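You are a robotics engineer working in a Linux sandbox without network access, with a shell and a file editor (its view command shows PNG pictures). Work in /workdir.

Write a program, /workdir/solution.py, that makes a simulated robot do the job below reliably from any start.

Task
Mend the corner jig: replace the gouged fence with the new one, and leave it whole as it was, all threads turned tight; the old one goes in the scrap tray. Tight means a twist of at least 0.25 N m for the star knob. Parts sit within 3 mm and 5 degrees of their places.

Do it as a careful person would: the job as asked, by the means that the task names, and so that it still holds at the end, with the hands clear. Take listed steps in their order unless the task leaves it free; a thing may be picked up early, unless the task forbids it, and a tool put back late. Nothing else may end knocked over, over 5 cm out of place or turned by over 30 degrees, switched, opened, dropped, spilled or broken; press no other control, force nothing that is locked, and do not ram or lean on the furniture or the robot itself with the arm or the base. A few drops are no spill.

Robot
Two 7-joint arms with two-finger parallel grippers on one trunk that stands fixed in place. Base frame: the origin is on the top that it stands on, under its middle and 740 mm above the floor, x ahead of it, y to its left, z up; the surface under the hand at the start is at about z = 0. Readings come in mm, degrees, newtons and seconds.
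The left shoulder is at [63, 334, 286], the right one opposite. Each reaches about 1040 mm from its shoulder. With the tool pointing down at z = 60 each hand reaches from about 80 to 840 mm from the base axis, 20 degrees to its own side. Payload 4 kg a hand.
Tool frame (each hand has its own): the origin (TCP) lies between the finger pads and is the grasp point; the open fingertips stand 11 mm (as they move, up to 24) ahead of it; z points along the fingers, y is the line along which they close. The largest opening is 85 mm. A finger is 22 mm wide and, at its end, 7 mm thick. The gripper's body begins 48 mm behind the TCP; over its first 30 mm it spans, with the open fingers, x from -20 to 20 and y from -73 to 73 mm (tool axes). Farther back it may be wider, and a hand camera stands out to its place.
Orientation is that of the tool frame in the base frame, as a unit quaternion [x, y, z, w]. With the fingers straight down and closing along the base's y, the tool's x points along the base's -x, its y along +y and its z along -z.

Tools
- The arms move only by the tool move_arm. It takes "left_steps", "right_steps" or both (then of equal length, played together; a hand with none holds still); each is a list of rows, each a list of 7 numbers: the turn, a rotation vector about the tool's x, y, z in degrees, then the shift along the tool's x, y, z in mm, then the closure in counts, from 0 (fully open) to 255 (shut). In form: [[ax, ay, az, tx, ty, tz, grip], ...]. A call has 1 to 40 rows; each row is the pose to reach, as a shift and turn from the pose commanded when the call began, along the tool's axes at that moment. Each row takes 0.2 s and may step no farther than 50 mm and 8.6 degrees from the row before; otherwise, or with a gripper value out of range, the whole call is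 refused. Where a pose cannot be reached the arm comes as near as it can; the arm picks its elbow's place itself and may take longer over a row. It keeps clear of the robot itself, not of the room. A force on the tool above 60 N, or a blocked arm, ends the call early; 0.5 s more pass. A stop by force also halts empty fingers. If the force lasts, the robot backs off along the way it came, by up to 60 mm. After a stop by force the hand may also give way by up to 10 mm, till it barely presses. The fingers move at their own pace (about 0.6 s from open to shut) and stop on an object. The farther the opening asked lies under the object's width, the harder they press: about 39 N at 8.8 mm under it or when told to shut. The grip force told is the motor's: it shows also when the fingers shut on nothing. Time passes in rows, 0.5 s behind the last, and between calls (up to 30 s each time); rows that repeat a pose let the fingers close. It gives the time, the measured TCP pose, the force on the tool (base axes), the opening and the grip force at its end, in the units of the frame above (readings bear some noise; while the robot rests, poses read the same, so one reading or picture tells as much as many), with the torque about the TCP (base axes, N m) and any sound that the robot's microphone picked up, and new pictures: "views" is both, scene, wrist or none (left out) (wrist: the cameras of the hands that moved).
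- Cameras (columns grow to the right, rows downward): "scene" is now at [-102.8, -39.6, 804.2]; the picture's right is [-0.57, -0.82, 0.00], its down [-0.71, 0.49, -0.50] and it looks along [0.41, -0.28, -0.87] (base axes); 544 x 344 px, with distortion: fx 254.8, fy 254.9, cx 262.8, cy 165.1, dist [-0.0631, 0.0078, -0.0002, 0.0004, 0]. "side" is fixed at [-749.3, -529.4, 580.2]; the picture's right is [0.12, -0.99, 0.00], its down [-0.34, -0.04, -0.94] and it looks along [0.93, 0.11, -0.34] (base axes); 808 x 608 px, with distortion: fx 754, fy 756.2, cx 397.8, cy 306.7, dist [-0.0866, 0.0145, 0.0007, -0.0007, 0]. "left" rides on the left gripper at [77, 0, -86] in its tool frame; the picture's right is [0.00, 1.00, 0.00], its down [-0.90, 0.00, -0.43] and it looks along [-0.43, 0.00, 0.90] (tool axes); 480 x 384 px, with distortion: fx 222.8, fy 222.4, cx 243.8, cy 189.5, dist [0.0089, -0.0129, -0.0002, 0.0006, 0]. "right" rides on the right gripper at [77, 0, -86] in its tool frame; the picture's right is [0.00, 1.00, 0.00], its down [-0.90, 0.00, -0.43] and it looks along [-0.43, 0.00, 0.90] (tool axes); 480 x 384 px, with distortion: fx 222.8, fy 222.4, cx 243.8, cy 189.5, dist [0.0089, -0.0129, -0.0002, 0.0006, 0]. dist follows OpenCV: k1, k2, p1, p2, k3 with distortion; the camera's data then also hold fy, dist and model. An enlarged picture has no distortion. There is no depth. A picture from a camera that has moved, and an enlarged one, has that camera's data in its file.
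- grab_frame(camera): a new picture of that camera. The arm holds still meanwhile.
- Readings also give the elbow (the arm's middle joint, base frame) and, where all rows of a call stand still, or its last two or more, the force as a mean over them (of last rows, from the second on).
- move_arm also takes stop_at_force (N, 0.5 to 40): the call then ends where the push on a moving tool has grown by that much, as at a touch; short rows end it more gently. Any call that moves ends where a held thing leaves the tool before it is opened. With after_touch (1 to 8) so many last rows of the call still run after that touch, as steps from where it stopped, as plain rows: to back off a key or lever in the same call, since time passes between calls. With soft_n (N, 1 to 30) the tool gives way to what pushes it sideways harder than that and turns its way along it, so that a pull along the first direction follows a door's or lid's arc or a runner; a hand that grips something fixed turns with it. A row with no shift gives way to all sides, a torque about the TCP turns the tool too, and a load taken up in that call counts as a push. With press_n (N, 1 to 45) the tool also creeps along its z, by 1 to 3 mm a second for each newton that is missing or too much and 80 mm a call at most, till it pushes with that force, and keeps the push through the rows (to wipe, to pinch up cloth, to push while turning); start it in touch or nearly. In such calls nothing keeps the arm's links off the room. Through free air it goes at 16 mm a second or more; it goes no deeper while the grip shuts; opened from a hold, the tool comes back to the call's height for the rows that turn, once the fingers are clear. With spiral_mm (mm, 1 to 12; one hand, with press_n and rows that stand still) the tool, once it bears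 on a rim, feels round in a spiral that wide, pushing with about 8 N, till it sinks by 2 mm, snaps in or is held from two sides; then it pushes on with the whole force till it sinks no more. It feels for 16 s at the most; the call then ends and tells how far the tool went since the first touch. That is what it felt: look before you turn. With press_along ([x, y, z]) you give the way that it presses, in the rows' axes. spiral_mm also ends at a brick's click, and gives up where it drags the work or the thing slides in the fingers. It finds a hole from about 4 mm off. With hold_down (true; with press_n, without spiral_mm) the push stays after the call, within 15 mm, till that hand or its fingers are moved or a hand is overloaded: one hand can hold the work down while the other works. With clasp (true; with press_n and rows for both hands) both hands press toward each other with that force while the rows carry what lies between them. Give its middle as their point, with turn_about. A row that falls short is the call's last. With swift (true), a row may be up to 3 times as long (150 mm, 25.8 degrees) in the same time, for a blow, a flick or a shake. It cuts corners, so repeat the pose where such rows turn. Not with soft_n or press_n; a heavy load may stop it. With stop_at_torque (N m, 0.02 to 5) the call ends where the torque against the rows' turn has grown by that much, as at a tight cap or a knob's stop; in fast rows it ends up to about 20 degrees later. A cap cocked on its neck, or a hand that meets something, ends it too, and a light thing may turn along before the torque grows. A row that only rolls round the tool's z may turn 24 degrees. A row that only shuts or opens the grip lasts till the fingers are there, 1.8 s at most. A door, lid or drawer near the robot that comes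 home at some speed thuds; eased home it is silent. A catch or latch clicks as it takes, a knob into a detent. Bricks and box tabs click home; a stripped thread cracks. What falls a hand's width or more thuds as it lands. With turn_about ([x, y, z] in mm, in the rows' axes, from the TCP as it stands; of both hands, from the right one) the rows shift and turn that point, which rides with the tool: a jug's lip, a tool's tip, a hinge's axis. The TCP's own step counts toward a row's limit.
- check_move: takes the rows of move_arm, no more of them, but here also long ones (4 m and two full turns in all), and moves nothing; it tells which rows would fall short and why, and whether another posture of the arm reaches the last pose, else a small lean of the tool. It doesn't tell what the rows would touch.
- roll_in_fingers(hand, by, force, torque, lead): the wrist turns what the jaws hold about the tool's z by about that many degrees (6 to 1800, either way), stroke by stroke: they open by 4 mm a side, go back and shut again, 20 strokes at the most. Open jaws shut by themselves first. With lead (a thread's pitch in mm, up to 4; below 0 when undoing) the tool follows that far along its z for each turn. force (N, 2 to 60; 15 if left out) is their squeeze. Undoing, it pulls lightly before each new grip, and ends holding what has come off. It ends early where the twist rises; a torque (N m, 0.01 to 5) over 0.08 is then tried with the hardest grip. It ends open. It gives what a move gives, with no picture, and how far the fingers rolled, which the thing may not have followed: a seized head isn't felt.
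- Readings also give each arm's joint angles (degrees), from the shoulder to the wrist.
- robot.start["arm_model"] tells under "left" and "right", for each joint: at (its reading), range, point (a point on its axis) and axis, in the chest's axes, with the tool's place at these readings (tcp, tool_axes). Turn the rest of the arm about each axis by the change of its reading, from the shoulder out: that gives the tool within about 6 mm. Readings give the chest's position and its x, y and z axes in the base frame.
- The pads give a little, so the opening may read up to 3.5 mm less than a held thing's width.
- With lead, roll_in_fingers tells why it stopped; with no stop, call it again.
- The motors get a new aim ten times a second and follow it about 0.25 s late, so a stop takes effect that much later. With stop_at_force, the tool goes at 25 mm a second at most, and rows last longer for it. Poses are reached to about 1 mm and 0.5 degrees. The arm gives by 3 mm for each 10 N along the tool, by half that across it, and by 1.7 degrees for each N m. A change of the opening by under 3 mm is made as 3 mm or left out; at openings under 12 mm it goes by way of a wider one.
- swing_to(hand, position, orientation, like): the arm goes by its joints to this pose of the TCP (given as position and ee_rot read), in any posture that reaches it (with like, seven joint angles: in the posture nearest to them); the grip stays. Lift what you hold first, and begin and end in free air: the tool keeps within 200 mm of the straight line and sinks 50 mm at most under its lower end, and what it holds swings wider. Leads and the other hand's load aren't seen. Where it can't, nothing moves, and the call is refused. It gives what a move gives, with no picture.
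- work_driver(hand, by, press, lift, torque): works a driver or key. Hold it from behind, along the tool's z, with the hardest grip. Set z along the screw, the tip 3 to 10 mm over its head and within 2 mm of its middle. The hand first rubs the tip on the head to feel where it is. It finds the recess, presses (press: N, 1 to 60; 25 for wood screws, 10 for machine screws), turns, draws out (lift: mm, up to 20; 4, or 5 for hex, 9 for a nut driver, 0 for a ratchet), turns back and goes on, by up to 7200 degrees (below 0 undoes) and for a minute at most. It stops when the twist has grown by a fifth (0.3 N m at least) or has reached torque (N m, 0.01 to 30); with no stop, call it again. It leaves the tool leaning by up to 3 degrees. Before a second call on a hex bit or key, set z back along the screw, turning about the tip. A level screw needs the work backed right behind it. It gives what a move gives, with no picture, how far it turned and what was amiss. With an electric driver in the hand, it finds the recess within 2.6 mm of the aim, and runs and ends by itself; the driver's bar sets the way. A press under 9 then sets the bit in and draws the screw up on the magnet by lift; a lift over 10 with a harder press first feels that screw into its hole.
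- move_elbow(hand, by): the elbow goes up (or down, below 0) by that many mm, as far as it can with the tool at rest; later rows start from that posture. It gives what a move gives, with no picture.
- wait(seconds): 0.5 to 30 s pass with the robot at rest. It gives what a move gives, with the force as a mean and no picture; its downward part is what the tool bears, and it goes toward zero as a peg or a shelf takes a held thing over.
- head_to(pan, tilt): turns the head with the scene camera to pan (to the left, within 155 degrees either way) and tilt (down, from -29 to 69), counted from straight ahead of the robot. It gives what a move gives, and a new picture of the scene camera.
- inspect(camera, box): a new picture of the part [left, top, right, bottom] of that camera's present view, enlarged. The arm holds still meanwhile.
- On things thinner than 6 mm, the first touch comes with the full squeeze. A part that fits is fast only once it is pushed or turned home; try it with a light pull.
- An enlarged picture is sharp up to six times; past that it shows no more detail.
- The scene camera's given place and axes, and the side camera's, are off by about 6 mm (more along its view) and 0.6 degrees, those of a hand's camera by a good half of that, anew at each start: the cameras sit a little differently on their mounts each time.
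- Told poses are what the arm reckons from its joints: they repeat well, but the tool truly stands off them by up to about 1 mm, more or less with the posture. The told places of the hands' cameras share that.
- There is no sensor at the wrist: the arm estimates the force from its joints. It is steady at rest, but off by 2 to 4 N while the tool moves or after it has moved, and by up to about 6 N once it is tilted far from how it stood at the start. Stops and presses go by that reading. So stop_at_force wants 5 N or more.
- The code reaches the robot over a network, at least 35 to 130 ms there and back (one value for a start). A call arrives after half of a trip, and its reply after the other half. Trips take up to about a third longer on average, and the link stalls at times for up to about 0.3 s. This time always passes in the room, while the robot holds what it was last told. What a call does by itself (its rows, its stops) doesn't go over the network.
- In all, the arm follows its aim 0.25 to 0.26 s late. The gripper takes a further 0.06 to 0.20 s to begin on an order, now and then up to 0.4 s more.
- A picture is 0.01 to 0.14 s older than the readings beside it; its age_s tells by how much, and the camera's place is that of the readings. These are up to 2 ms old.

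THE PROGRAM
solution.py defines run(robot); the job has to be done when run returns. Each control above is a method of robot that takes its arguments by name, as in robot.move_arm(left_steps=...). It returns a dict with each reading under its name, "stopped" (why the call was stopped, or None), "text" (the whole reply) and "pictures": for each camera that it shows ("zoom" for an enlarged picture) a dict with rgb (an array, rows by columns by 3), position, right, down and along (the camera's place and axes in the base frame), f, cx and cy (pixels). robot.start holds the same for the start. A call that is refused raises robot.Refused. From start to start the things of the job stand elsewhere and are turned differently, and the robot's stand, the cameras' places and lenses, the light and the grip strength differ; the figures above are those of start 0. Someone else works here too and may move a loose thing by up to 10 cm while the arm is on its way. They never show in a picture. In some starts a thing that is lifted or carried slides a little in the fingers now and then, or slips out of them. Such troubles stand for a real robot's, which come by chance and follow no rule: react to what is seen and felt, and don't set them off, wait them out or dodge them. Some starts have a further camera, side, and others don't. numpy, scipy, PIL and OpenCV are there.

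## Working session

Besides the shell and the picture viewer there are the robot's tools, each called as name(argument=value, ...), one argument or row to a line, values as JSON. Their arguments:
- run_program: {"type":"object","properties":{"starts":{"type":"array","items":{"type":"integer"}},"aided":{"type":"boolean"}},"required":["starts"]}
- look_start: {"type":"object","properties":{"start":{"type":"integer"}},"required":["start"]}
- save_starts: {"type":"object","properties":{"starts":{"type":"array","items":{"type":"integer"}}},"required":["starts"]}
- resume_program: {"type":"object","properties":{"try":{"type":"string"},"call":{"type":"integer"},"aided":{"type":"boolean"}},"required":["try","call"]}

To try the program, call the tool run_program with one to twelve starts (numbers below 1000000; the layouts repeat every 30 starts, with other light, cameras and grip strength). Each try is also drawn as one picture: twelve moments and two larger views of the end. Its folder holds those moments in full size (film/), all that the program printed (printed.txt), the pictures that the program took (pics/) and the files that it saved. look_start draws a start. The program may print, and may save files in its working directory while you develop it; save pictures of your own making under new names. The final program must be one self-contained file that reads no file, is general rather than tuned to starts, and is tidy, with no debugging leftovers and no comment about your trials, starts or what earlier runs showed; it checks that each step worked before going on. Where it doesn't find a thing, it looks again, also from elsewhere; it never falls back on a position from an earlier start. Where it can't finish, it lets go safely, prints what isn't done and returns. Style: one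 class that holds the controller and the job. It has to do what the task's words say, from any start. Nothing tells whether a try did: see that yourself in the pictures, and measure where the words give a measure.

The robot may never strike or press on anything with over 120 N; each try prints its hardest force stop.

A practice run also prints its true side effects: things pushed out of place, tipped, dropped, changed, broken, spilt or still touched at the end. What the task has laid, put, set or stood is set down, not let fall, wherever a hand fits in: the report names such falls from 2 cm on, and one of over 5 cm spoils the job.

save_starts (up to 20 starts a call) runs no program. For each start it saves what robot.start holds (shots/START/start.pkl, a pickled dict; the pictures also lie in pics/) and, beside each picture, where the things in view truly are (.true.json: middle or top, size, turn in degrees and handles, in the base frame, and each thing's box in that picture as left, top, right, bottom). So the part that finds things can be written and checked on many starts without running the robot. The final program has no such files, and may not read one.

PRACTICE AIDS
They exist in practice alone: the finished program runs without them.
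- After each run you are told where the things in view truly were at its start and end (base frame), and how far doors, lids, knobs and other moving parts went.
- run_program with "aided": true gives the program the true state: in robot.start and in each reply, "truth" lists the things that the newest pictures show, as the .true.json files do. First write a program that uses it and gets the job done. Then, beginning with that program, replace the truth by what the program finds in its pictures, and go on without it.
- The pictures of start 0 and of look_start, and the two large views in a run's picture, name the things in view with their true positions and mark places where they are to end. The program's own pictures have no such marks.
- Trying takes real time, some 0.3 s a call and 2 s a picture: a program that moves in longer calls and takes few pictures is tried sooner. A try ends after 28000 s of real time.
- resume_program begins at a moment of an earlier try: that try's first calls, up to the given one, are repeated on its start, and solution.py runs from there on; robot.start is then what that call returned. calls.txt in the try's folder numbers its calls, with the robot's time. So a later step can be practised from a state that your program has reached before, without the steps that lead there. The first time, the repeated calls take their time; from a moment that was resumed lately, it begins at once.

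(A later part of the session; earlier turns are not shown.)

View /workdir/v/m.png

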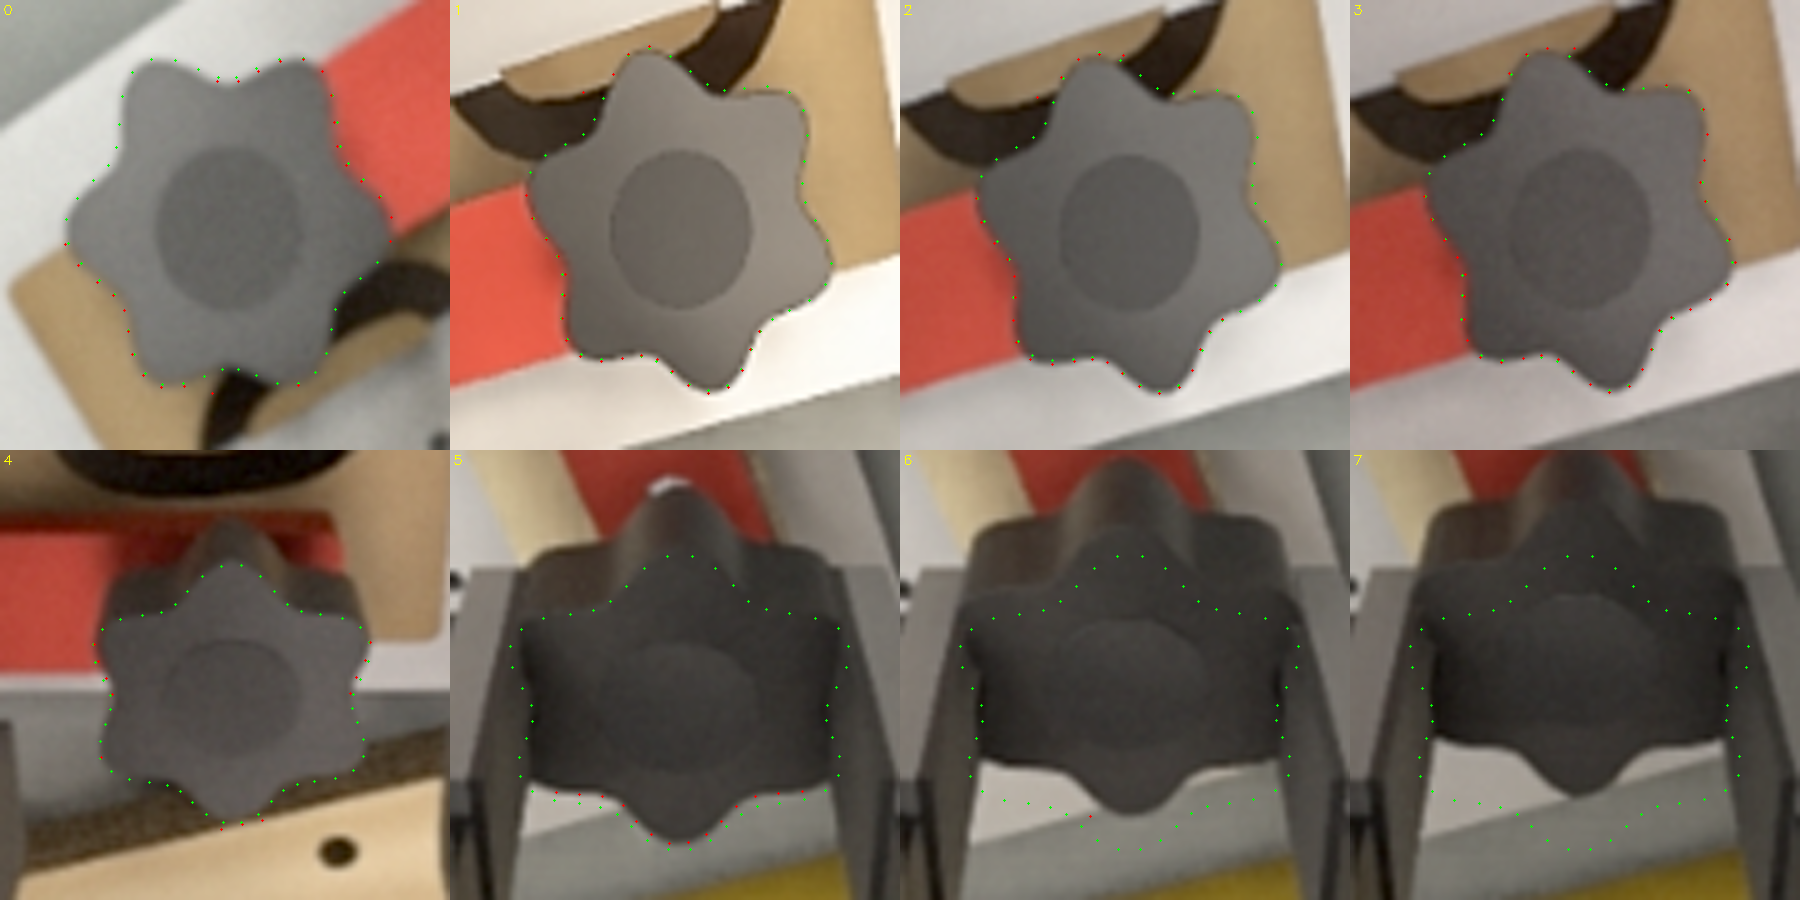

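```bash
cd /workdir && wc -l src/*.py && cat src/a_head.py src/b_class.py
```

```text
  184 src/a_head.py
   29 src/b_class.py
  271 src/c_vision.py
  178 src/d_motion.py
  140 src/e_track.py
  171 src/f_pick.py
  245 src/g_job.py
   67 src/z_dev.py
 1285 total
"""Replace the gouged fence of the corner jig, using the right arm and its wrist camera.

Lengths are in mm and angles in degrees; poses are 4x4 matrices in the base frame. The fence
and the clamp bar are described in the plate's axes, with z = 0 at their own underside.
"""
from contextlib import suppress

import cv2
import numpy as np
from numpy.linalg import inv, norm
from scipy import ndimage
from scipy.optimize import least_squares
from scipy.spatial import ConvexHull
from scipy.spatial.transform import Rotation

STUDS = [(45, 58), (-88, -30)]
STUD_TOP = 52
PLATE_TOP = 17
STAR_UNDERSIDE = 17
GRID = np.array([(u, v, PLATE_TOP) for u in range(-40, 86, 25) for v in range(-65, 11, 25)], float)
LOBES = np.radians(np.arange(0, 360, 7.5))

PLATE = dict(height=PLATE_TOP, boxes=[(-120, -85, 120, 85)])
TRAY = dict(height=35, boxes=[(-122.5, -100, 122.5, 100)], holes=[], tint='yellow', turns=[0], sure=0.5,
            outline=[(-121, -98.5), (121, -98.5), (121, 98.5), (-121, 98.5)])
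FENCE = dict(height=18, boxes=[(-100, 30, 85, 70), (-100, -65, -60, 70)], holes=STUDS, tint='wood',
             outline=[(-100, 70), (-100, -65), (-60, -65), (-60, 30), (85, 30), (85, 70)],
             turns=[0], sure=0.5, width=40, grip=(-35, 50, 28), seat=17)
BAR = dict(height=10, boxes=[(-100, 46, 62, 70), (-100, -47, -76, 70)], holes=STUDS, tint='red',
           outline=[(-100, 70), (-100, -47), (-76, -47), (-76, 46), (62, 46), (62, 70)],
           turns=[0], sure=0.5, width=24, grip=(-40, 58, 26.5), seat=35)
KNOB = dict(height=28, boxes=[(-19, -18, 19, 18)], holes=[], tint='black',
            outline=(17.8 + 2.2 * np.cos(6 * LOBES))[:, None] * np.c_[np.cos(LOBES), np.sin(LOBES)],
            turns=[0, 15, 30, 45], sure=0.66, width=35, grip=(0, 0, 37), seat=45)
PARTS = {'plate': PLATE, 'tray': TRAY, 'old fence': FENCE, 'new fence': FENCE, 'clamp bar': BAR,
         'far knob': KNOB, 'near knob': KNOB}
LEAFLET = np.array([(u, v, z) for u in (-210, 210) for v, z in ((-96, 0), (50, 265), (96, 0))], float)

CARRY_HEIGHT = 44
OVER_STUDS = STUD_TOP + 23
SAG = 12
FINGER_ROOM = 15
STROKE = 120
THREAD = 1940
TIGHT = 0.55
KNOB_PARKING = [(100, -60), (100, 5), (30, -68), (55, -15)]
LEVEL = np.array([20, 20, 0.01, 0.005, 0.005, 10])
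LOOSE = np.array([20, 20, 20, 10, 10, 10])
BETWEEN_PADS = np.array([8, 0.5, 8, 0.3, 8, 0.3])

SHOULDER = np.array([60.0, -330.0, 286.0])
UPPER_ARM, FOREARM, WRIST_BEHIND = 421, 314, 309.5
FULL_OPEN = 85.3


def pose(x=0.0, y=0.0, z=0.0, yaw=0.0):
    c, s = np.cos(np.radians(yaw)), np.sin(np.radians(yaw))
    return np.array([[c, -s, 0, x], [s, c, 0, y], [0, 0, 1, z], [0, 0, 0, 1]], float)


def motion(shift=(0, 0, 0), turn=(0, 0, 0)):
    frame = pose(*shift)
    frame[:3, :3] = Rotation.from_rotvec(turn, degrees=True).as_matrix()
    return frame


def camera_pose(picture):
    frame = pose(*picture['position'])
    axes = np.column_stack([picture[key] for key in ('right', 'down', 'along')])
    frame[:3, :3] = Rotation.from_matrix(axes).as_matrix()
    return frame


def hand_pose(x, y, z, heading, lean=0.0):
    """Fingers down, the camera looking toward the heading; the fingers lean that way too."""
    return pose(x, y, z, heading) @ motion(turn=(0, 180 - lean, 0))


def raised(frame, by):
    return pose(z=by) @ frame


def apply(frame, points):
    return np.asarray(points, float) @ frame[:3, :3].T + frame[:3, 3]


def turn_of(frame):
    return Rotation.from_matrix(frame[:3, :3]).as_rotvec(degrees=True)


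def yaw_of(frame):
    return np.degrees(np.arctan2(-frame[0, 1], frame[1, 1]))


def tilt_of(frame):
    return np.degrees(np.arccos(np.clip(frame[2, 2], -1, 1)))


def levelled(frame, z):
    return pose(frame[0, 3], frame[1, 3], z, yaw_of(frame))


def wrap(angle, period=360):
    return (angle + period / 2) % period - period / 2


def ramp(values, low, high):
    return np.clip((values - low) / (high - low), 0, 1)


def lattice(low, high, spacing=1e9):
    """Points that fill a box; its corners only, unless a spacing is given."""
    axes = [np.linspace(a, b, int(np.ceil(abs(b - a) / spacing)) + 1) for a, b in zip(low, high)]
    return np.stack(np.meshgrid(*axes), -1).reshape(-1, 3)


def blocks(part, spacing=1e9):
    return [lattice((u0, v0, 0), (u1, v1, part['height']), spacing) for u0, v0, u1, v1 in part['boxes']]


def solid(points):
    """The bounding planes of the points' convex hull."""
    return np.unique(ConvexHull(points).equations.round(5), axis=0)


def hand_blocks(opening, spacing=1e9):
    """Fingers, links, palm, camera and wrist as point sets in the tool frame."""
    tip = np.interp(opening, [22, 35, 55, 70, 85], [24.5, 23.7, 20.5, 16.5, 11])
    half = opening / 2
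    finger = [lattice((-11, half, tip - 20), (11, half + 8, tip), spacing / 2),
              lattice((-11, half, tip - 42), (11, half + 14, tip - 20), spacing / 2),
              lattice((-14, half - 2, tip - 62), (14, half + 24, tip - 42), spacing),
              lattice((-20, half * 0.55 + 4, -85), (20, max(half + 32, 62), tip - 60), spacing)]
    return finger + [points * (1, -1, 1) for points in finger] + [
        lattice((-38, -40, -140), (38, 40, -61), spacing * 1.5),
        lattice((55, -20, -125), (100, 20, -75), spacing),
        lattice((-45, -45, -170), (75, 45, -140), spacing * 1.5),
        lattice((-45, -45, -350), (45, 45, -170), spacing * 2.5)]


def robot_solids():
    """The right arm's pedestal, and the head's mast with its foot."""
    circle = np.c_[np.cos(LOBES), np.sin(LOBES), 0 * LOBES][::4]
    return [solid(np.r_[50 * circle + (60, -330, 0), 50 * circle + (60, -330, 350)]),
            solid(lattice((-110, -35, 0), (75, 35, 100))),
            solid(np.r_[35 * circle + (0, 0, 100), 35 * circle + (-160, 0, 800)])]


def wrist_of(tool):
    """From the shoulder to the wrist."""
    return apply(tool, (0, 0, -WRIST_BEHIND)) - SHOULDER


def stoop_of(tool):
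    """How far the upper arm leans forward; leaning back, the shoulder may wind round to its stop."""
    wrist = wrist_of(tool)
    spread = (UPPER_ARM ** 2 + wrist @ wrist - FOREARM ** 2) / (2 * UPPER_ARM * norm(wrist))
    return np.degrees(np.arccos(wrist[2] / norm(wrist)) - np.arccos(min(spread, 1)))


def twist_of(tool):
    """About how far the wrist is rolled from the middle of its range."""
    x, y, _ = wrist_of(tool)
    return wrap(yaw_of(tool) - np.degrees(np.arctan2(y, x)) - 180)


def rim_points(part):
    """Points along the top face's edges and holes, with the level normals that leave the face."""
    corners = np.asarray(part['outline'], float)
    points, normals = [], []
    for a, b in zip(corners, np.roll(corners, -1, 0)):
        length = norm(b - a)
        way = (b - a) / length
        for s in np.arange(6, length - 5, 2.5) if length > 12 else [length / 2]:
            points.append(a + s * way)
            normals.append((way[1], -way[0]))
    for centre in part['holes']:
        for way in np.c_[np.cos(LOBES), np.sin(LOBES)][::2]:
            points.append(centre + 4.1 * way)
            normals.append(-way)
    count = len(points)
    return np.c_[points, np.full(count, part['height'])], np.c_[normals, np.zeros(count)]


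class JigMender:
    """Controller and job. A step that cannot be finished raises RuntimeError."""

    def __init__(self, robot):
        self.robot = robot
        self.state = robot.start
        self.opening = FULL_OPEN
        self.camera_mount = inv(self.tool()) @ camera_pose(robot.start['pictures']['right'])
        self.mount_fix = np.eye(4)
        self.bench_tone = np.zeros(2)
        self.map_xy = np.stack(np.meshgrid(np.arange(-60, 900, 3.0), np.arange(-880, 200, 3.0)), -1)
        self.bench = None
        self.leaflet = None
        self.at = {}
        self.held = None
        self.grasp = None
        self.in_hand = None
        self.lost = None
        self.wound = {'far knob': THREAD, 'near knob': THREAD}
        self.chance = np.random.default_rng(0)

    def tool(self, hand='right'):
        frame = pose(*self.state[hand + '_position'])
        frame[:3, :3] = Rotation.from_quat(self.state[hand + '_ee_rot']).as_matrix()
        return frame

    def width(self):
        return self.state['right_gripper_width']
```

```bash
cd /workdir && cat src/c_vision.py
```

```text
    # ---------------------------------------------------------------- pictures

    def capture(self):
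        """A wrist picture with its camera, its colour ratios and the pixels that the hand leaves clear."""
        picture = self.robot.grab_frame(camera='right')['pictures']['right']
        told = camera_pose(picture)
        rgb = np.asarray(picture['rgb'], np.float32)
        soft = cv2.GaussianBlur(rgb, (0, 0), 0.8)
        logs = np.log(soft + 4) - np.log(1 - (soft / 260) ** 6) / 6  # the second term undoes the highlights' roll-off
        view = dict(told=told, eye=told @ self.mount_fix, rgb=rgb, light=logs[..., 1],
                    chroma=logs[..., :2] - logs[..., 1:], dist=picture['dist'],
                    focal=np.array([picture['f'], picture['fy']]),
                    centre=np.array([picture['cx'], picture['cy']]) - 0.5, clear=1)
        return self.covered(view, hand_blocks(self.width(), 10)[:9])

    def covered(self, view, shapes):
        """The view without the pixels behind these point sets, which ride with the tool."""
        clear = np.ones(view['light'].shape, np.uint8)
        for points in shapes:
            pixels = self.project(view, apply(self.tool(), points))
            pixels = pixels[pixels[:, 0] > -1e4]
            if len(pixels) > 2:
                cv2.fillConvexPoly(clear, cv2.convexHull(pixels.astype(np.int32)), 0)
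        return dict(view, clear=view['clear'] * cv2.erode(clear, np.ones((7, 7)), borderValue=0).astype(np.float32))

    def tool_in(self, view):
        """The tool's pose as the picture has it."""
        return view['eye'] @ inv(self.camera_mount @ self.mount_fix)

    @staticmethod
    def project(view, points, eye=None):
        """Pixels of base-frame points; far outside the picture for points outside the lens's field."""
        local = apply(inv(view['eye'] if eye is None else eye), points)
        depth = np.maximum(local[..., 2], 1e-3)
        x, y = local[..., 0] / depth, local[..., 1] / depth
        k1, k2, p1, p2, _ = view['dist']
        r2 = x * x + y * y
        gain = 1 + r2 * (k1 + k2 * r2)
        bent = np.stack([x * gain + 2 * p1 * x * y + p2 * (r2 + 2 * x * x),
                         y * gain + 2 * p2 * x * y + p1 * (r2 + 2 * y * y)], -1)
        return np.where((r2 < 3.5)[..., None], bent * view['focal'] + view['centre'], -2e4)

    @staticmethod
    def sample(image, pixels):
        pixels = pixels.astype(np.float32)
        return cv2.remap(image.astype(np.float32), pixels[..., 0], pixels[..., 1], cv2.INTER_LINEAR)

    def tint(self, view, name):
        """How well each pixel has the named colour, from 0 to 1, judged against the bench."""
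        red, yellow = np.moveaxis(view['chroma'] - self.bench_tone, -1, 0)
        light = view['light'] - np.percentile(view['light'][view['clear'] > 0], 65)
        if name == 'red':
            return ramp(red, 0.55, 0.95)
        if name == 'yellow':
            return ramp(yellow, 0.55, 0.8) * ramp(red, 0.8, 0.6)
        if name == 'wood':
            return ramp(yellow, 0.09, 0.18) * ramp(yellow, 0.75, 0.55) * ramp(red, 0.75, 0.55) * ramp(light, -1.3, -0.9)
        if name == 'black':
            return ramp(light, -0.35, -0.75) * ramp(red, 0.5, 0.3)
        if name == 'paper':
            return ramp(red, 0.015, 0.04) * ramp(yellow, -0.05, -0.01) * ramp(yellow, 0.9, 0.7)
        return ramp(abs(red), 0.05, 0.025) * ramp(abs(yellow), 0.14, 0.08) * ramp(light, -1.0, -0.7)

    def learn_bench_tone(self, views):
        """The bench is the commonest colour; taking it as the reference removes the camera's cast."""
        tones = np.concatenate([cv2.blur(view['chroma'], (7, 7))[view['clear'] > 0] for view in views])
        counts, reds, yellows = np.histogram2d(*tones.T, bins=100, range=[(-0.5, 0.5)] * 2)
        i, j = np.unravel_index(ndimage.gaussian_filter(counts, 1.5).argmax(), counts.shape)
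        self.bench_tone = np.array([reds[i], yellows[j]]) + 0.005

    def tint_map(self, views, name, z):
        """The colour on a level plane, seen from above: 1 there, -1 not there, 0 not seen."""
        points = np.dstack([self.map_xy, np.full(self.map_xy.shape[:2], z)])
        total, weight = 0, 0
        for view in views:
            pixels = self.project(view, points)
            seen = self.sample(view['clear'], pixels)
            if self.leaflet is not None:
                seen *= ~self.behind_leaflet(view['eye'][:3, 3], points)
            total += seen * (2 * self.sample(self.tint(view, name), pixels) - 1)
            weight += seen
        return (total / np.maximum(weight, 1)).astype(np.float32)

    def behind_leaflet(self, eye, points):
        enter, leave = np.zeros(points.shape[:-1]), np.ones(points.shape[:-1])
        for plane in solid(apply(self.leaflet, LEAFLET)):
            rate = (points - eye) @ plane[:3] + 1e-9
            crossing = (5 - plane[3] - eye @ plane[:3]) / rate
            enter = np.where(rate < 0, np.maximum(enter, crossing), enter)
            leave = np.where(rate > 0, np.minimum(leave, crossing), leave)
        return enter < leave

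    # ---------------------------------------------------------------- finding things

    @staticmethod
    def outside(boxes, frame, xy):
        """How far points on the bench lie outside a footprint; below zero inside it."""
        u, v = np.moveaxis((xy - frame[:2, 3]) @ frame[:2, :2], -1, 0)
        return np.min([np.max([u0 - u, u - u1, v0 - v, v - v1], 0) for u0, v0, u1, v1 in boxes], 0)

    def stencil(self, boxes, yaw):
        half = int(np.hypot(*np.abs(boxes).reshape(-1, 2).max(0)) / 3) + 8
        offsets = np.arange(-half, half + 1) * 3.0
        return self.outside(boxes, pose(yaw=yaw), np.stack(np.meshgrid(offsets, offsets), -1))

    def match_footprint(self, evidence, boxes, yaws, ignore=()):
        """For each turn, the score (1 at best) and place of a footprint on a tint map; the best first."""
        matches = []
        for yaw in yaws:
            inside = self.stencil(boxes, yaw) < -1
            ring = abs(self.stencil([*boxes, *ignore], yaw) - 8) < 6
            if ignore:
                ring &= self.stencil(boxes, yaw) < 14
            kernel = (0.6 * inside / inside.sum() - 0.4 * ring / ring.sum()).astype(np.float32)
            _, score, _, (i, j) = cv2.minMaxLoc(cv2.filter2D(evidence, -1, kernel, borderType=cv2.BORDER_CONSTANT))
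            matches.append((score, pose(*self.map_xy[j, i], 0, yaw)))
        return sorted(matches, key=lambda match: -match[0])

    def find_leaflet(self, views):
        """The standing leaflet, by the outline of its sloping face, or None."""
        matches = self.match_footprint(self.tint_map(views, 'paper', 0), [(-210, -96, 210, -56)],
                                       range(-180, 180, 4), ignore=[(-210, -56, 210, -30)])
        slope = LEAFLET[1] - LEAFLET[0]
        up = slope / norm(slope)
        bottom = np.linspace((-200, -96, 0), (200, -96, 0), 40)
        side = np.linspace(10, norm(slope) - 10, 20)[:, None] * up
        border = np.r_[bottom, LEAFLET[0] + side, LEAFLET[3] + side]
        inward = np.repeat([up, (1, 0, 0), (-1, 0, 0)], [40, 20, 20], 0)
        pairs = np.stack([border + 7 * inward, border - 7 * inward])
        papers = [cv2.GaussianBlur(self.tint(view, 'paper'), (0, 0), 2) for view in views]

        def contrast(frame):
            total = 0
            for view, paper in zip(views, papers):
                pixels = self.project(view, apply(frame, pairs))
                paper_in, paper_out = self.sample(paper, pixels)
                total += (paper_in - paper_out) @ self.sample(view['clear'], pixels).min(0)
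            return total

        best = max((guess @ pose(u) for _, guess in matches[:12] for u in range(-120, 121, 6)), key=contrast)
        for size in np.geomspace(16, 2, 20):
            tries = self.chance.normal(size=(25, 3)) * (size, size / 2, size / 6)
            best = max([best] + [best @ pose(u, v, 0, yaw) for u, v, yaw in tries], key=contrast)
        return best if contrast(best) > 40 else None

    def edge_marks(self, view, part, frame, reach):
        """Where the picture shows the part's rim: model points, found pixels and directions across."""
        points, normals = rim_points(part)
        if part is KNOB:  # its sides look like its top, so its outline is taken: the upper or the lower rim
            sight = apply(inv(frame), view['eye'][:3, 3]) - points
            points[((sight * normals).sum(1) > 0) == (sight[:, 2] > 0), 2] = STAR_UNDERSIDE
        world, outward = apply(frame, points), normals @ frame[:3, :3].T
        pixels = self.project(view, world)
        along = self.project(view, world + np.cross(frame[:3, 2], outward)) - pixels
        across = along[:, ::-1] * (1, -1) / (norm(along, axis=1, keepdims=True) + 1e-9)
        scale = ((self.project(view, world + outward) - pixels) * across).sum(1)
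        across *= np.sign(scale)[:, None]
        wall = ((self.project(view, world - part['height'] * frame[:3, 2]) - pixels) * across).sum(1)
        limit = np.clip(reach * abs(scale), 2, 30)
        steps = np.arange(-limit.max() - 4, limit.max() + 4.1, 0.5)
        lines = pixels[:, None] + steps[:, None] * across[:, None]
        slope = norm(ndimage.gaussian_filter1d(self.sample(view['rgb'], lines), 2, axis=1, order=1), axis=2)
        colour = self.sample(self.tint(view, part['tint']), lines)
        drop = np.roll(colour, 5, 1) - np.roll(colour, -5, 1)
        if part is KNOB:  # it is glossy, and may look lighter than what lies behind it
            drop, wall = np.maximum(drop, 0.31), 0 * wall
        peak = (slope >= np.roll(slope, 1, 1)) & (slope >= np.roll(slope, -1, 1))
        usable = peak & (drop > 0.3) & (abs(steps) <= limit[:, None]) & (self.sample(view['clear'], lines) > 0.99)
        score = np.where(usable, slope * drop, 0)
        best = score.argmax(1).clip(1, len(steps) - 2)
        row = np.arange(len(points))
        before, middle, after = (slope[row, best + k] for k in (-1, 0, 1))
        offset = steps[best] + 0.25 * (before - after) / np.minimum(before - 2 * middle + after, -1e-6)
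        shown = (wall < 0.5) & (self.sample(view['clear'], pixels[None])[0] > 0.99)
        found = shown & (score[row, best] > 0.5)
        return points[found], (pixels + offset[:, None] * across)[found], across[found], shown.sum()

    def fit_outline(self, views, part, guess, spread, reach=10, axes=np.eye(3)):
        """Refine a part's pose on edges within reach, by six spreads (shifts, turns) in these of its axes.

        Gives the pose and the share of the rim in view that lies on an edge of the picture.
        """
        pivot = pose(*rim_points(part)[0].mean(0))
        pivot[:3, :3] = axes
        change = np.zeros(6)

        def moved(change):
            return guess @ pivot @ motion(change[:3], change[3:]) @ inv(pivot)

        def misses(change):
            frame = moved(change)
            return np.concatenate([((self.project(view, apply(frame, points)) - pixels) * across).sum(1)
                                   for view, (points, pixels, across, _) in zip(views, marks)])

        for reach in np.geomspace(reach, 1.5, int(reach / 4) + 2):
            marks = [self.edge_marks(view, part, moved(change), reach) for view in views]
            weights = np.ones(sum(len(mark[0]) for mark in marks))
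            for _ in range(4):
                change = least_squares(lambda c: np.r_[weights * misses(c), c / spread], change, method='lm').x
                weights = 1 / np.hypot(1, misses(change) / (0.3 * reach))
        shown = sum(mark[3] for mark in marks)
        return moved(change), (abs(misses(change)) < 1.2).sum() / max(shown, 20)

    def grid_marks(self, view, guess):
        """The plate's holes in a picture, as plate points and pixels; the guess settles which is which."""
        offsets = np.arange(-210, 210, 0.7)
        uv = np.stack(np.meshgrid(offsets, offsets), -1)
        pixels = self.project(view, apply(guess, np.dstack([uv, np.full(uv.shape[:2], PLATE_TOP)])))
        grey = cv2.GaussianBlur(self.sample(view['rgb'][..., 1], pixels), (0, 0), 1)
        clear = self.sample(view['clear'], pixels)
        dip = 1 - cv2.GaussianBlur(grey, (0, 0), 1.5) / (cv2.GaussianBlur(grey, (0, 0), 6) + 1)
        x, y = np.meshgrid(np.arange(-9, 10), np.arange(-9, 10))
        radius = np.hypot(x, y)
        ring, disc = abs(radius - 8.3) < 0.7, radius < 7.5
        dots = []
        for j, i in np.argwhere((dip > 0.12) & (dip == cv2.dilate(dip, np.ones((11, 11))))):
            window = np.s_[j - 9:j + 10, i - 9:i + 10]
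            patch = grey[window]
            if patch.shape != radius.shape or clear[window].min() < 0.99:
                continue
            ground = np.median(patch[ring])
            if patch[ring].min() > 0.72 * ground > patch[9, 9] * 1.1:
                ink = disc * np.maximum(0.8 * ground + 0.2 * patch[9, 9] - patch, 0)
                dots.append(uv[j, i] + 0.7 * np.array([(ink * x).sum(), (ink * y).sum()]) / ink.sum())
        dots = np.reshape(dots, (-1, 2))
        links = (dots[:, None] - dots).reshape(-1, 2) @ (1, 1j)
        links = links[abs(abs(links) - 25) < 2.5]
        if len(links) < 8:
            return GRID[:0], dots[:0]
        square = dots @ pose(yaw=np.degrees(np.angle((links ** 4).sum())) / 4)[:2, :2]
        phase = np.angle(np.exp(2j * np.pi / 25 * (square - GRID[0, :2])).sum(0)) * 25 / (2 * np.pi)
        shifts = phase + 25 * lattice((-5, -5, 0), (5, 5, 0), 1)[:, :2]
        matches = norm(square[:, None] - shifts[:, None, None] - GRID[:, :2], axis=3) < 4
        distance = norm(shifts, axis=1)
        dot, hole = np.nonzero(matches[np.argmax(matches.sum((1, 2)) + 2.5 * (distance < 8) - distance / 500)])
        return GRID[hole], self.project(view, apply(guess, np.c_[dots[dot], np.full(len(dot), PLATE_TOP)]))

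    def fit_grid(self, views, guess, calibrate=False):
        """The plate's pose by its holes, or None. Each view may carry a small pose error of the arm,
        which is taken out of it; with calibrate, the camera's seat on the hand is found as well."""
        sightings = [(view, *self.grid_marks(view, guess)) for view in views]
        sightings = [sighting for sighting in sightings if len(sighting[1]) >= 8]
        if len(sightings) < (3 if calibrate else 1):
            return None
        seat_spread = np.repeat([3.5, 0.35], 3) if calibrate else np.full(6, 1e-4)
        spread = np.r_[[100, 100, 30], seat_spread, np.tile(np.repeat([0.4, 0.06], 3), len(sightings))]

        def unpack(scaled):
            change = scaled * spread
            fix = self.mount_fix @ motion(change[3:6], change[6:9])
            eyes = [view['told'] @ fix @ motion(error[:3], error[3:])
                    for (view, _, _), error in zip(sightings, change[9:].reshape(-1, 6))]
            return guess @ pose(change[0], change[1], 0, change[2]), fix, eyes

        def misses(scaled):
            plate, _, eyes = unpack(scaled)
            return np.concatenate([(self.project(view, apply(plate, holes), eye) - pixels).ravel()
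                                   for (view, holes, pixels), eye in zip(sightings, eyes)])

        scaled = np.zeros(len(spread))
        weights = 1.0
        for _ in range(3):
            scaled = least_squares(lambda s: np.r_[weights * misses(s) / 0.2, s], scaled, method='lm').x
            weights = 1 / np.hypot(1, misses(scaled) / 0.4)
        if np.median(abs(misses(scaled))) > 0.5:
            return None
        plate, self.mount_fix, eyes = unpack(scaled)
        for (view, _, _), eye in zip(sightings, eyes):
            view['eye'] = eye
        return plate
```

```bash
cd /workdir && cat src/d_motion.py src/e_track.py
```

```text
    # ---------------------------------------------------------------- moving

    def send(self, steps, **options):
        """Play poses given relative to the tool's present aim. Gives the reason for a stop, or None."""
        closure = int(np.clip(round(255 * (1 - self.opening / FULL_OPEN)), 0, 255))
        rows = [[*turn_of(step).tolist(), *step[:3, 3].tolist(), closure] for step in steps]
        self.state = self.robot.move_arm(right_steps=rows, **options)
        self.check_hold()
        return self.state['stopped']

    def check_hold(self):
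        if self.held and self.width() < PARTS[self.held]['width'] - 7:
            self.lose(self.let_go(), 'slipped out of the fingers')

    def let_go(self):
        name, self.held = self.held, None
        self.at[name] = self.tool() @ self.in_hand
        return name

    def set_opening(self, opening):
        self.opening = opening
        self.send([np.eye(4)])

    def follow(self, frames, **options):
        for first in range(0, len(frames), 20):
            back, batch = inv(self.tool()), frames[first:first + 20]
            stopped = self.send([back @ frame for frame in batch], **options)
            miss = inv(batch[-1]) @ self.tool()
            if stopped or norm(miss[:3, 3]) > 8 or norm(turn_of(miss)) > 1.5:
                return stopped or 'out of reach'
        return None

    def straight(self, goal, **options):
        start = self.tool()
        step = inv(start) @ goal
        count = int(max(norm(step[:3, 3]) / 20, norm(turn_of(step)) / 7)) + 1
        return self.follow([start @ motion(step[:3, 3] * k / count, turn_of(step) * k / count)
                            for k in range(1, count + 1)], **options)

    def rise(self, by, **options):
        return self.straight(raised(self.tool(), by), **options)

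    def twist(self):
        joint = self.state['right_joint angles'][6]
        return joint + wrap(twist_of(self.tool()) - joint)

    def turn_hand(self, by, lift=0.0, **options):
        """Roll the hand, anticlockwise from above, and draw it back along its axis."""
        count = int(abs(by) / 16) + 1
        steps = [pose(z=-lift * k / count, yaw=-by * k / count) for k in range(1, count + 1)]
        return self.send(steps + steps[-1:], **options)

    def settle(self, goal, points, tolerance):
        """Bring points that ride with the tool onto their goal. The arm ignores tiny moves and lands a
        little differently each time, so it comes in afresh until its readings are close enough."""
        aim = self.tool()
        for count in range(20):
            miss = apply(self.tool(), points) - apply(goal, points)
            if norm(miss[:, :2], axis=1).max() < tolerance + 0.02 * count and abs(miss[:, 2]).max() < 1.5:
                return
            step = inv(aim) @ goal
            if self.send([step @ motion((0, 0, -2.5), (0, 0, 1.5)), step, step, step]):
                break
            error = inv(goal) @ self.tool()
            aim = goal @ motion(error[:3, 3] / (count + 2), turn_of(error) / (count + 2))
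        raise InterruptedError('the hand did not come to its place')

    def obstacles(self, leave_out=()):
        solids = robot_solids()
        if self.leaflet is not None:
            solids.append(solid(apply(self.leaflet, LEAFLET)) - (0, 0, 0, 6))
        for name, frame in self.at.items():
            if name not in (self.held, self.lost, *leave_out):
                solids += [solid(apply(frame, block)) for block in blocks(PARTS[name])]
                if name == 'plate':
                    solids += [solid(apply(frame, lattice((u - 5, v - 5, 0), (u + 5, v + 5, STUD_TOP))))
                               for u, v in STUDS]
        return solids

    def load_blocks(self):
        return [apply(self.in_hand, block) for block in blocks(PARTS[self.held], 10)] if self.held else []

    def hand_points(self):
        """The hand with its load, which may slide down in the fingers on the way."""
        load = [points + (0, 0, sag) for points in self.load_blocks() for sag in (0, SAG)]
        return np.concatenate(hand_blocks(max(self.width(), self.opening), 18) + load)

    @staticmethod
    def gaps(points, solids):
        return np.array([(points @ planes[:, :3].T + planes[:, 3]).max(1).min() for planes in solids])

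    def clearance(self, points, solids):
        return self.gaps(points, solids).min()

    @staticmethod
    def in_reach(tool, nearest=252):
        return nearest < norm(wrist_of(tool)) < 705 and abs(twist_of(tool)) < 150

    def arc(self, start, goal, spacing):
        """Poses from start to goal, swinging round the pedestal and keeping the wrist off its stop."""
        offsets = [complex(*(frame[:2, 3] - SHOULDER[:2])) for frame in (start, goal)]
        swing = np.angle(offsets[1] / offsets[0])
        spin = twist_of(goal) - twist_of(start) + np.degrees(swing)
        spin += wrap(yaw_of(goal) - yaw_of(start) - spin)
        lean = turn_of(pose(yaw=-spin) @ goal @ inv(start))
        length = norm(goal[:3, 3] - start[:3, 3]) * 1.2
        count = int(max(length / spacing, np.hypot(spin, norm(lean)) / 7)) + 1
        frames = []
        for share in np.arange(1, count + 1) / count:
            frame = pose(yaw=share * spin) @ motion(turn=share * lean) @ start
            spot = offsets[0] * (1 + share * (abs(offsets[1] / offsets[0]) - 1)) * np.exp(1j * share * swing)
            frame[:3, 3] = (SHOULDER[0] + spot.real, SHOULDER[1] + spot.imag,
                            start[2, 3] + share * (goal[2, 3] - start[2, 3]))
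            frames.append(frame)
        return frames

    def route(self, goal):
        """Corner poses of a free way to the goal: direct, else over things, else round them."""
        start = self.tool()
        points, solids = self.hand_points(), self.obstacles() + [np.array([[0, 0, 1.0, 0]])]
        room = np.minimum(*(self.gaps(apply(end, points), solids) - 1 for end in (start, goal)))
        nearest = min(250, *(norm(wrist_of(end)) - 2 for end in (start, goal)))
        stoop = min(4, *(stoop_of(end) - 3 for end in (start, goal)))

        def free(corners, margins):
            frames = [frame for a, b in zip([start] + corners, corners) for frame in self.arc(a, b, 12)]
            return all(norm(wrist_of(frame)) > nearest and stoop_of(frame) > stoop
                       and all(self.gaps(apply(frame, points), solids) > margins) for frame in frames[::4] + frames)

        def at_height(frame, z):
            return raised(frame, z - frame[2, 3])

        top = max(start[2, 3], goal[2, 3])
        ways = [[goal]] + [[at_height(start, top + lift), at_height(goal, top + lift), goal]
                           for lift in (0, 15, 30, 50, 75)]
        middle = self.arc(start, goal, 20)
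        for size in np.geomspace(15, 150, 150):
            z = top + abs(self.chance.normal(0, size))
            via = at_height(middle[self.chance.integers(len(middle))], z)
            via[:2, 3] += self.chance.normal(0, size, 2)
            if self.in_reach(via):
                ways += [[at_height(start, z), via, at_height(goal, z), goal], [via, goal]]
        for margin in (10, 3):
            for way in ways:
                if free(way, np.minimum(room, margin)):
                    return way
        raise InterruptedError('there is no free way for the hand')

    def travel(self, goal):
        if abs(self.twist()) > 165:
            self.turn_hand(np.clip(self.twist(), -150, 150) - self.twist())
        corners = self.route(goal)
        frames = [frame for a, b in zip([self.tool()] + corners, corners) for frame in self.arc(a, b, 30)]
        stopped = self.follow(frames)
        if stopped:
            self.rise(25, stop_at_force=14)
            raise InterruptedError(f'the hand did not arrive ({stopped})')

    def stow_left_arm(self):
        start = self.tool('left')
        above = start[:3, 3] + (0, 0, 40)
        way = np.r_[np.linspace(start[:3, 3], above, 3)[1:], np.linspace(above, (210, 190, 480), 20)[1:]]
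        self.state = self.robot.move_arm(left_steps=[[0, 0, 0, *step, 0] for step in apply(inv(start), way).tolist()])
        if self.state['stopped']:
            raise RuntimeError('the left arm could not be moved out of the way')

    def look_at(self, spot, height, heading, aside=0):
        """A picture of a spot, as nearly as can be from this height, heading and distance beside it."""
        points, solids = self.hand_points(), self.obstacles()
        changes = lattice((0, 0, -180), (240, 200, 165), 15)
        for lift, back, turn in changes[np.argsort(abs(changes) @ (3, 1, 0.7))]:
            frame = pose(spot[0], spot[1], height + lift, heading + turn) @ hand_pose(77 - aside - back, 0, 0, 0)
            if (aside + back < height + lift and self.in_reach(frame) and stoop_of(frame) > 7
                    and self.clearance(apply(frame, points), solids) > 12):
                self.travel(frame)
                return self.covered(self.capture(), self.load_blocks())
        raise InterruptedError('there is no place to look from')

    # ---------------------------------------------------------------- keeping track of things

    def seat(self, name):
        """Where a part belongs on the plate."""
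        u, v = STUDS[name == 'near knob'] if PARTS[name] is KNOB else (0, 0)
        return self.at['plate'] @ pose(u, v, PARTS[name]['seat'])

    def middle(self, name):
        return apply(self.at[name], rim_points(PARTS[name])[0].mean(0))

    def stud_gaps(self, part, frame):
        """From the holes of a part in this pose to the studs that stand in them."""
        holes = apply(frame, [(u, v, 0) for u, v in part['holes'] or [(0, 0)]])
        gaps = (apply(self.at['plate'], [(u, v, 0) for u, v in STUDS])[:, None] - holes).reshape(-1, 3)[:, :2]
        return gaps[norm(gaps, axis=1) < 6]

    def survey(self):
        """Find the leaflet, the jig, the tray, the new fence and the bare bench."""
        self.rise(max(0, 330 - self.tool()[2, 3]))
        views = []
        for stations in ([(-35, 430), (-5, 400), (25, 340), (55, 290)], [(40, 450), (5, 520), (-30, 550), (-65, 400)]):
            for bearing, radius in stations:
                self.travel(pose(*SHOULDER[:2], 330, bearing) @ hand_pose(radius, 0, 0, 90))
                views.append(self.capture())
            self.learn_bench_tone(views)
            self.leaflet = None
            self.leaflet = self.find_leaflet(views)
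            found = [self.spot(name, views, z) for name, z in (('clamp bar', 35), ('tray', 0), ('new fence', 0))]
            if all(found) and self.leaflet is not None:
                break
        if not all(found):
            raise RuntimeError('the jig, the tray or the new fence is not to be seen')
        self.bench = ndimage.median_filter(self.tint_map(views, 'bench', 0) > 0, 5)
        self.at['plate'] = levelled(self.at['clamp bar'], 0)
        for name in ('old fence', 'far knob', 'near knob'):
            self.at[name] = self.seat(name)

    def calibrate(self):
        """Measure the plate's pose and the camera's seat on the hand together, from several sides."""
        views = []
        for u, v, z, heading in [(70, -20, 125, 95), (0, -40, 110, 180), (70, -50, 190, 260), (30, -20, 115, 325),
                                 (-30, -30, 190, 200)]:
            self.travel(self.at['plate'] @ hand_pose(u, v, z, heading))
            views.append(self.capture())
        plate = self.fit_grid(views, self.at['plate'], calibrate=True)
        if plate is None:
            self.find_plate()
            raise InterruptedError('the holes of the plate were not seen')
        self.move_plate(plate)
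        for name in ('clamp bar', 'old fence', 'far knob', 'near knob'):
            self.at[name] = self.seat(name)

    def move_plate(self, plate):
        """Note the plate's new pose; what lies on it has gone along."""
        old = self.at['plate']
        for name in self.at:
            if self.outside(PLATE['boxes'], old, self.at[name][:2, 3]) < 0 and self.at[name][2, 3] > 10:
                self.at[name] = plate @ inv(old) @ self.at[name]
        self.at['plate'] = plate

    def track_plate(self, view):
        """Follow the small shifts of the loose plate. Tells whether the picture showed it."""
        plate = self.fit_grid([view], self.at['plate'])
        if plate is None or abs(apply(plate, GRID) - apply(self.at['plate'], GRID)).max() > 8:
            return False
        self.move_plate(plate)
        return True

    def find_plate(self):
        for height, heading in ((125, 180), (125, 260), (240, 180), (240, 260), (240, 100)):
            guess = self.at['plate']
            view = self.look_at(apply(guess, (30, -30, 0)), height, yaw_of(guess) + heading, aside=40)
            plate = self.fit_grid([view], guess)
            if plate is not None:
                self.move_plate(plate)
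                return view
        raise RuntimeError('the plate is not to be seen')

    def confirm(self, name, views, spread=LEVEL):
        """Refine a thing's pose if the pictures show it about where it is thought to be."""
        part = PARTS[name]
        fits = [self.fit_outline(views, part, self.at[name] @ pose(yaw=turn), spread, 6 if part is KNOB else 10)
                for turn in part['turns']]
        frame, share = max(fits, key=lambda fit: fit[1])
        self.note('confirm', name, frame, share, views)
        if share > part['sure']:
            self.at[name] = frame
        return share > part['sure']

    def guess(self, name, views, z):
        """The score and pose of the best match for a thing that lies about level at this height."""
        part = PARTS[name]
        evidence = self.tint_map(views, part['tint'], z + part['height'] - 2)
        for other, frame in self.at.items():
            if other != name and PARTS[other].get('tint') == part['tint'] and abs(frame[2, 3] - z) < 60:
                evidence[self.outside(PARTS[other]['boxes'], frame, self.map_xy) < 3] = -1
        turns = [0] if part is KNOB else range(-90, 90, 5) if part is TRAY else range(-180, 180, 5)
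        score, frame = self.match_footprint(evidence, part['boxes'], turns)[0]
        self.note('spot', name, raised(frame, z), score, views)
        return score, raised(frame, z)

    def spot(self, name, views, z):
        score, frame = self.guess(name, views, z)
        if score > 0.4:
            self.at[name] = frame
            self.confirm(name, views)
        return score > 0.4

    def spot_fallen(self, name, views):
        """Search the pictures for a thing that may lie on the bench, on something else or aslant."""
        part = PARTS[name]
        guesses = [self.guess(name, views, z) for z in (0, 4, PLATE_TOP, BAR['seat'], KNOB['seat'], STUD_TOP)]
        guesses = [frame @ pose(yaw=turn) for score, frame in guesses if score > 0.2 for turn in part['turns']]
        level, loose = (max((self.fit_outline(views, part, frame, spread, 16) for frame in guesses),
                            key=lambda fit: fit[1], default=(None, 0)) for spread in (LEVEL, LOOSE))
        frame, share = level if level[1] > loose[1] - 0.12 else loose
        if share > part['sure']:
            self.note('confirm', name, frame, share, views)
            self.at[name] = frame
        return share > part['sure']

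    def lose(self, name, how):
        self.lost = name
        raise InterruptedError(f'the {name} {how}')

    def find_again(self, name):
        """Look for a thing that has been moved or has fallen, first near its last place, then all over."""
        if not self.held:
            self.rise(max(0, 115 - self.tool()[2, 3]))
            self.set_opening(FULL_OPEN)
        for x, y in (self.middle(name)[:2], self.at['plate'][:2, 3], (250, -150), (550, -600)):
            inward = np.degrees(np.arctan2(SHOULDER[1] - y, SHOULDER[0] - x))
            views = []
            for turn in (-50, 50, 0):
                views.append(self.look_at((x, y), 190 if turn else 260, inward + turn, aside=70))
                if len(views) > 1 and self.spot_fallen(name, views):
                    self.lost = None
                    return
        raise RuntimeError(f'the {name} is not to be seen')
```

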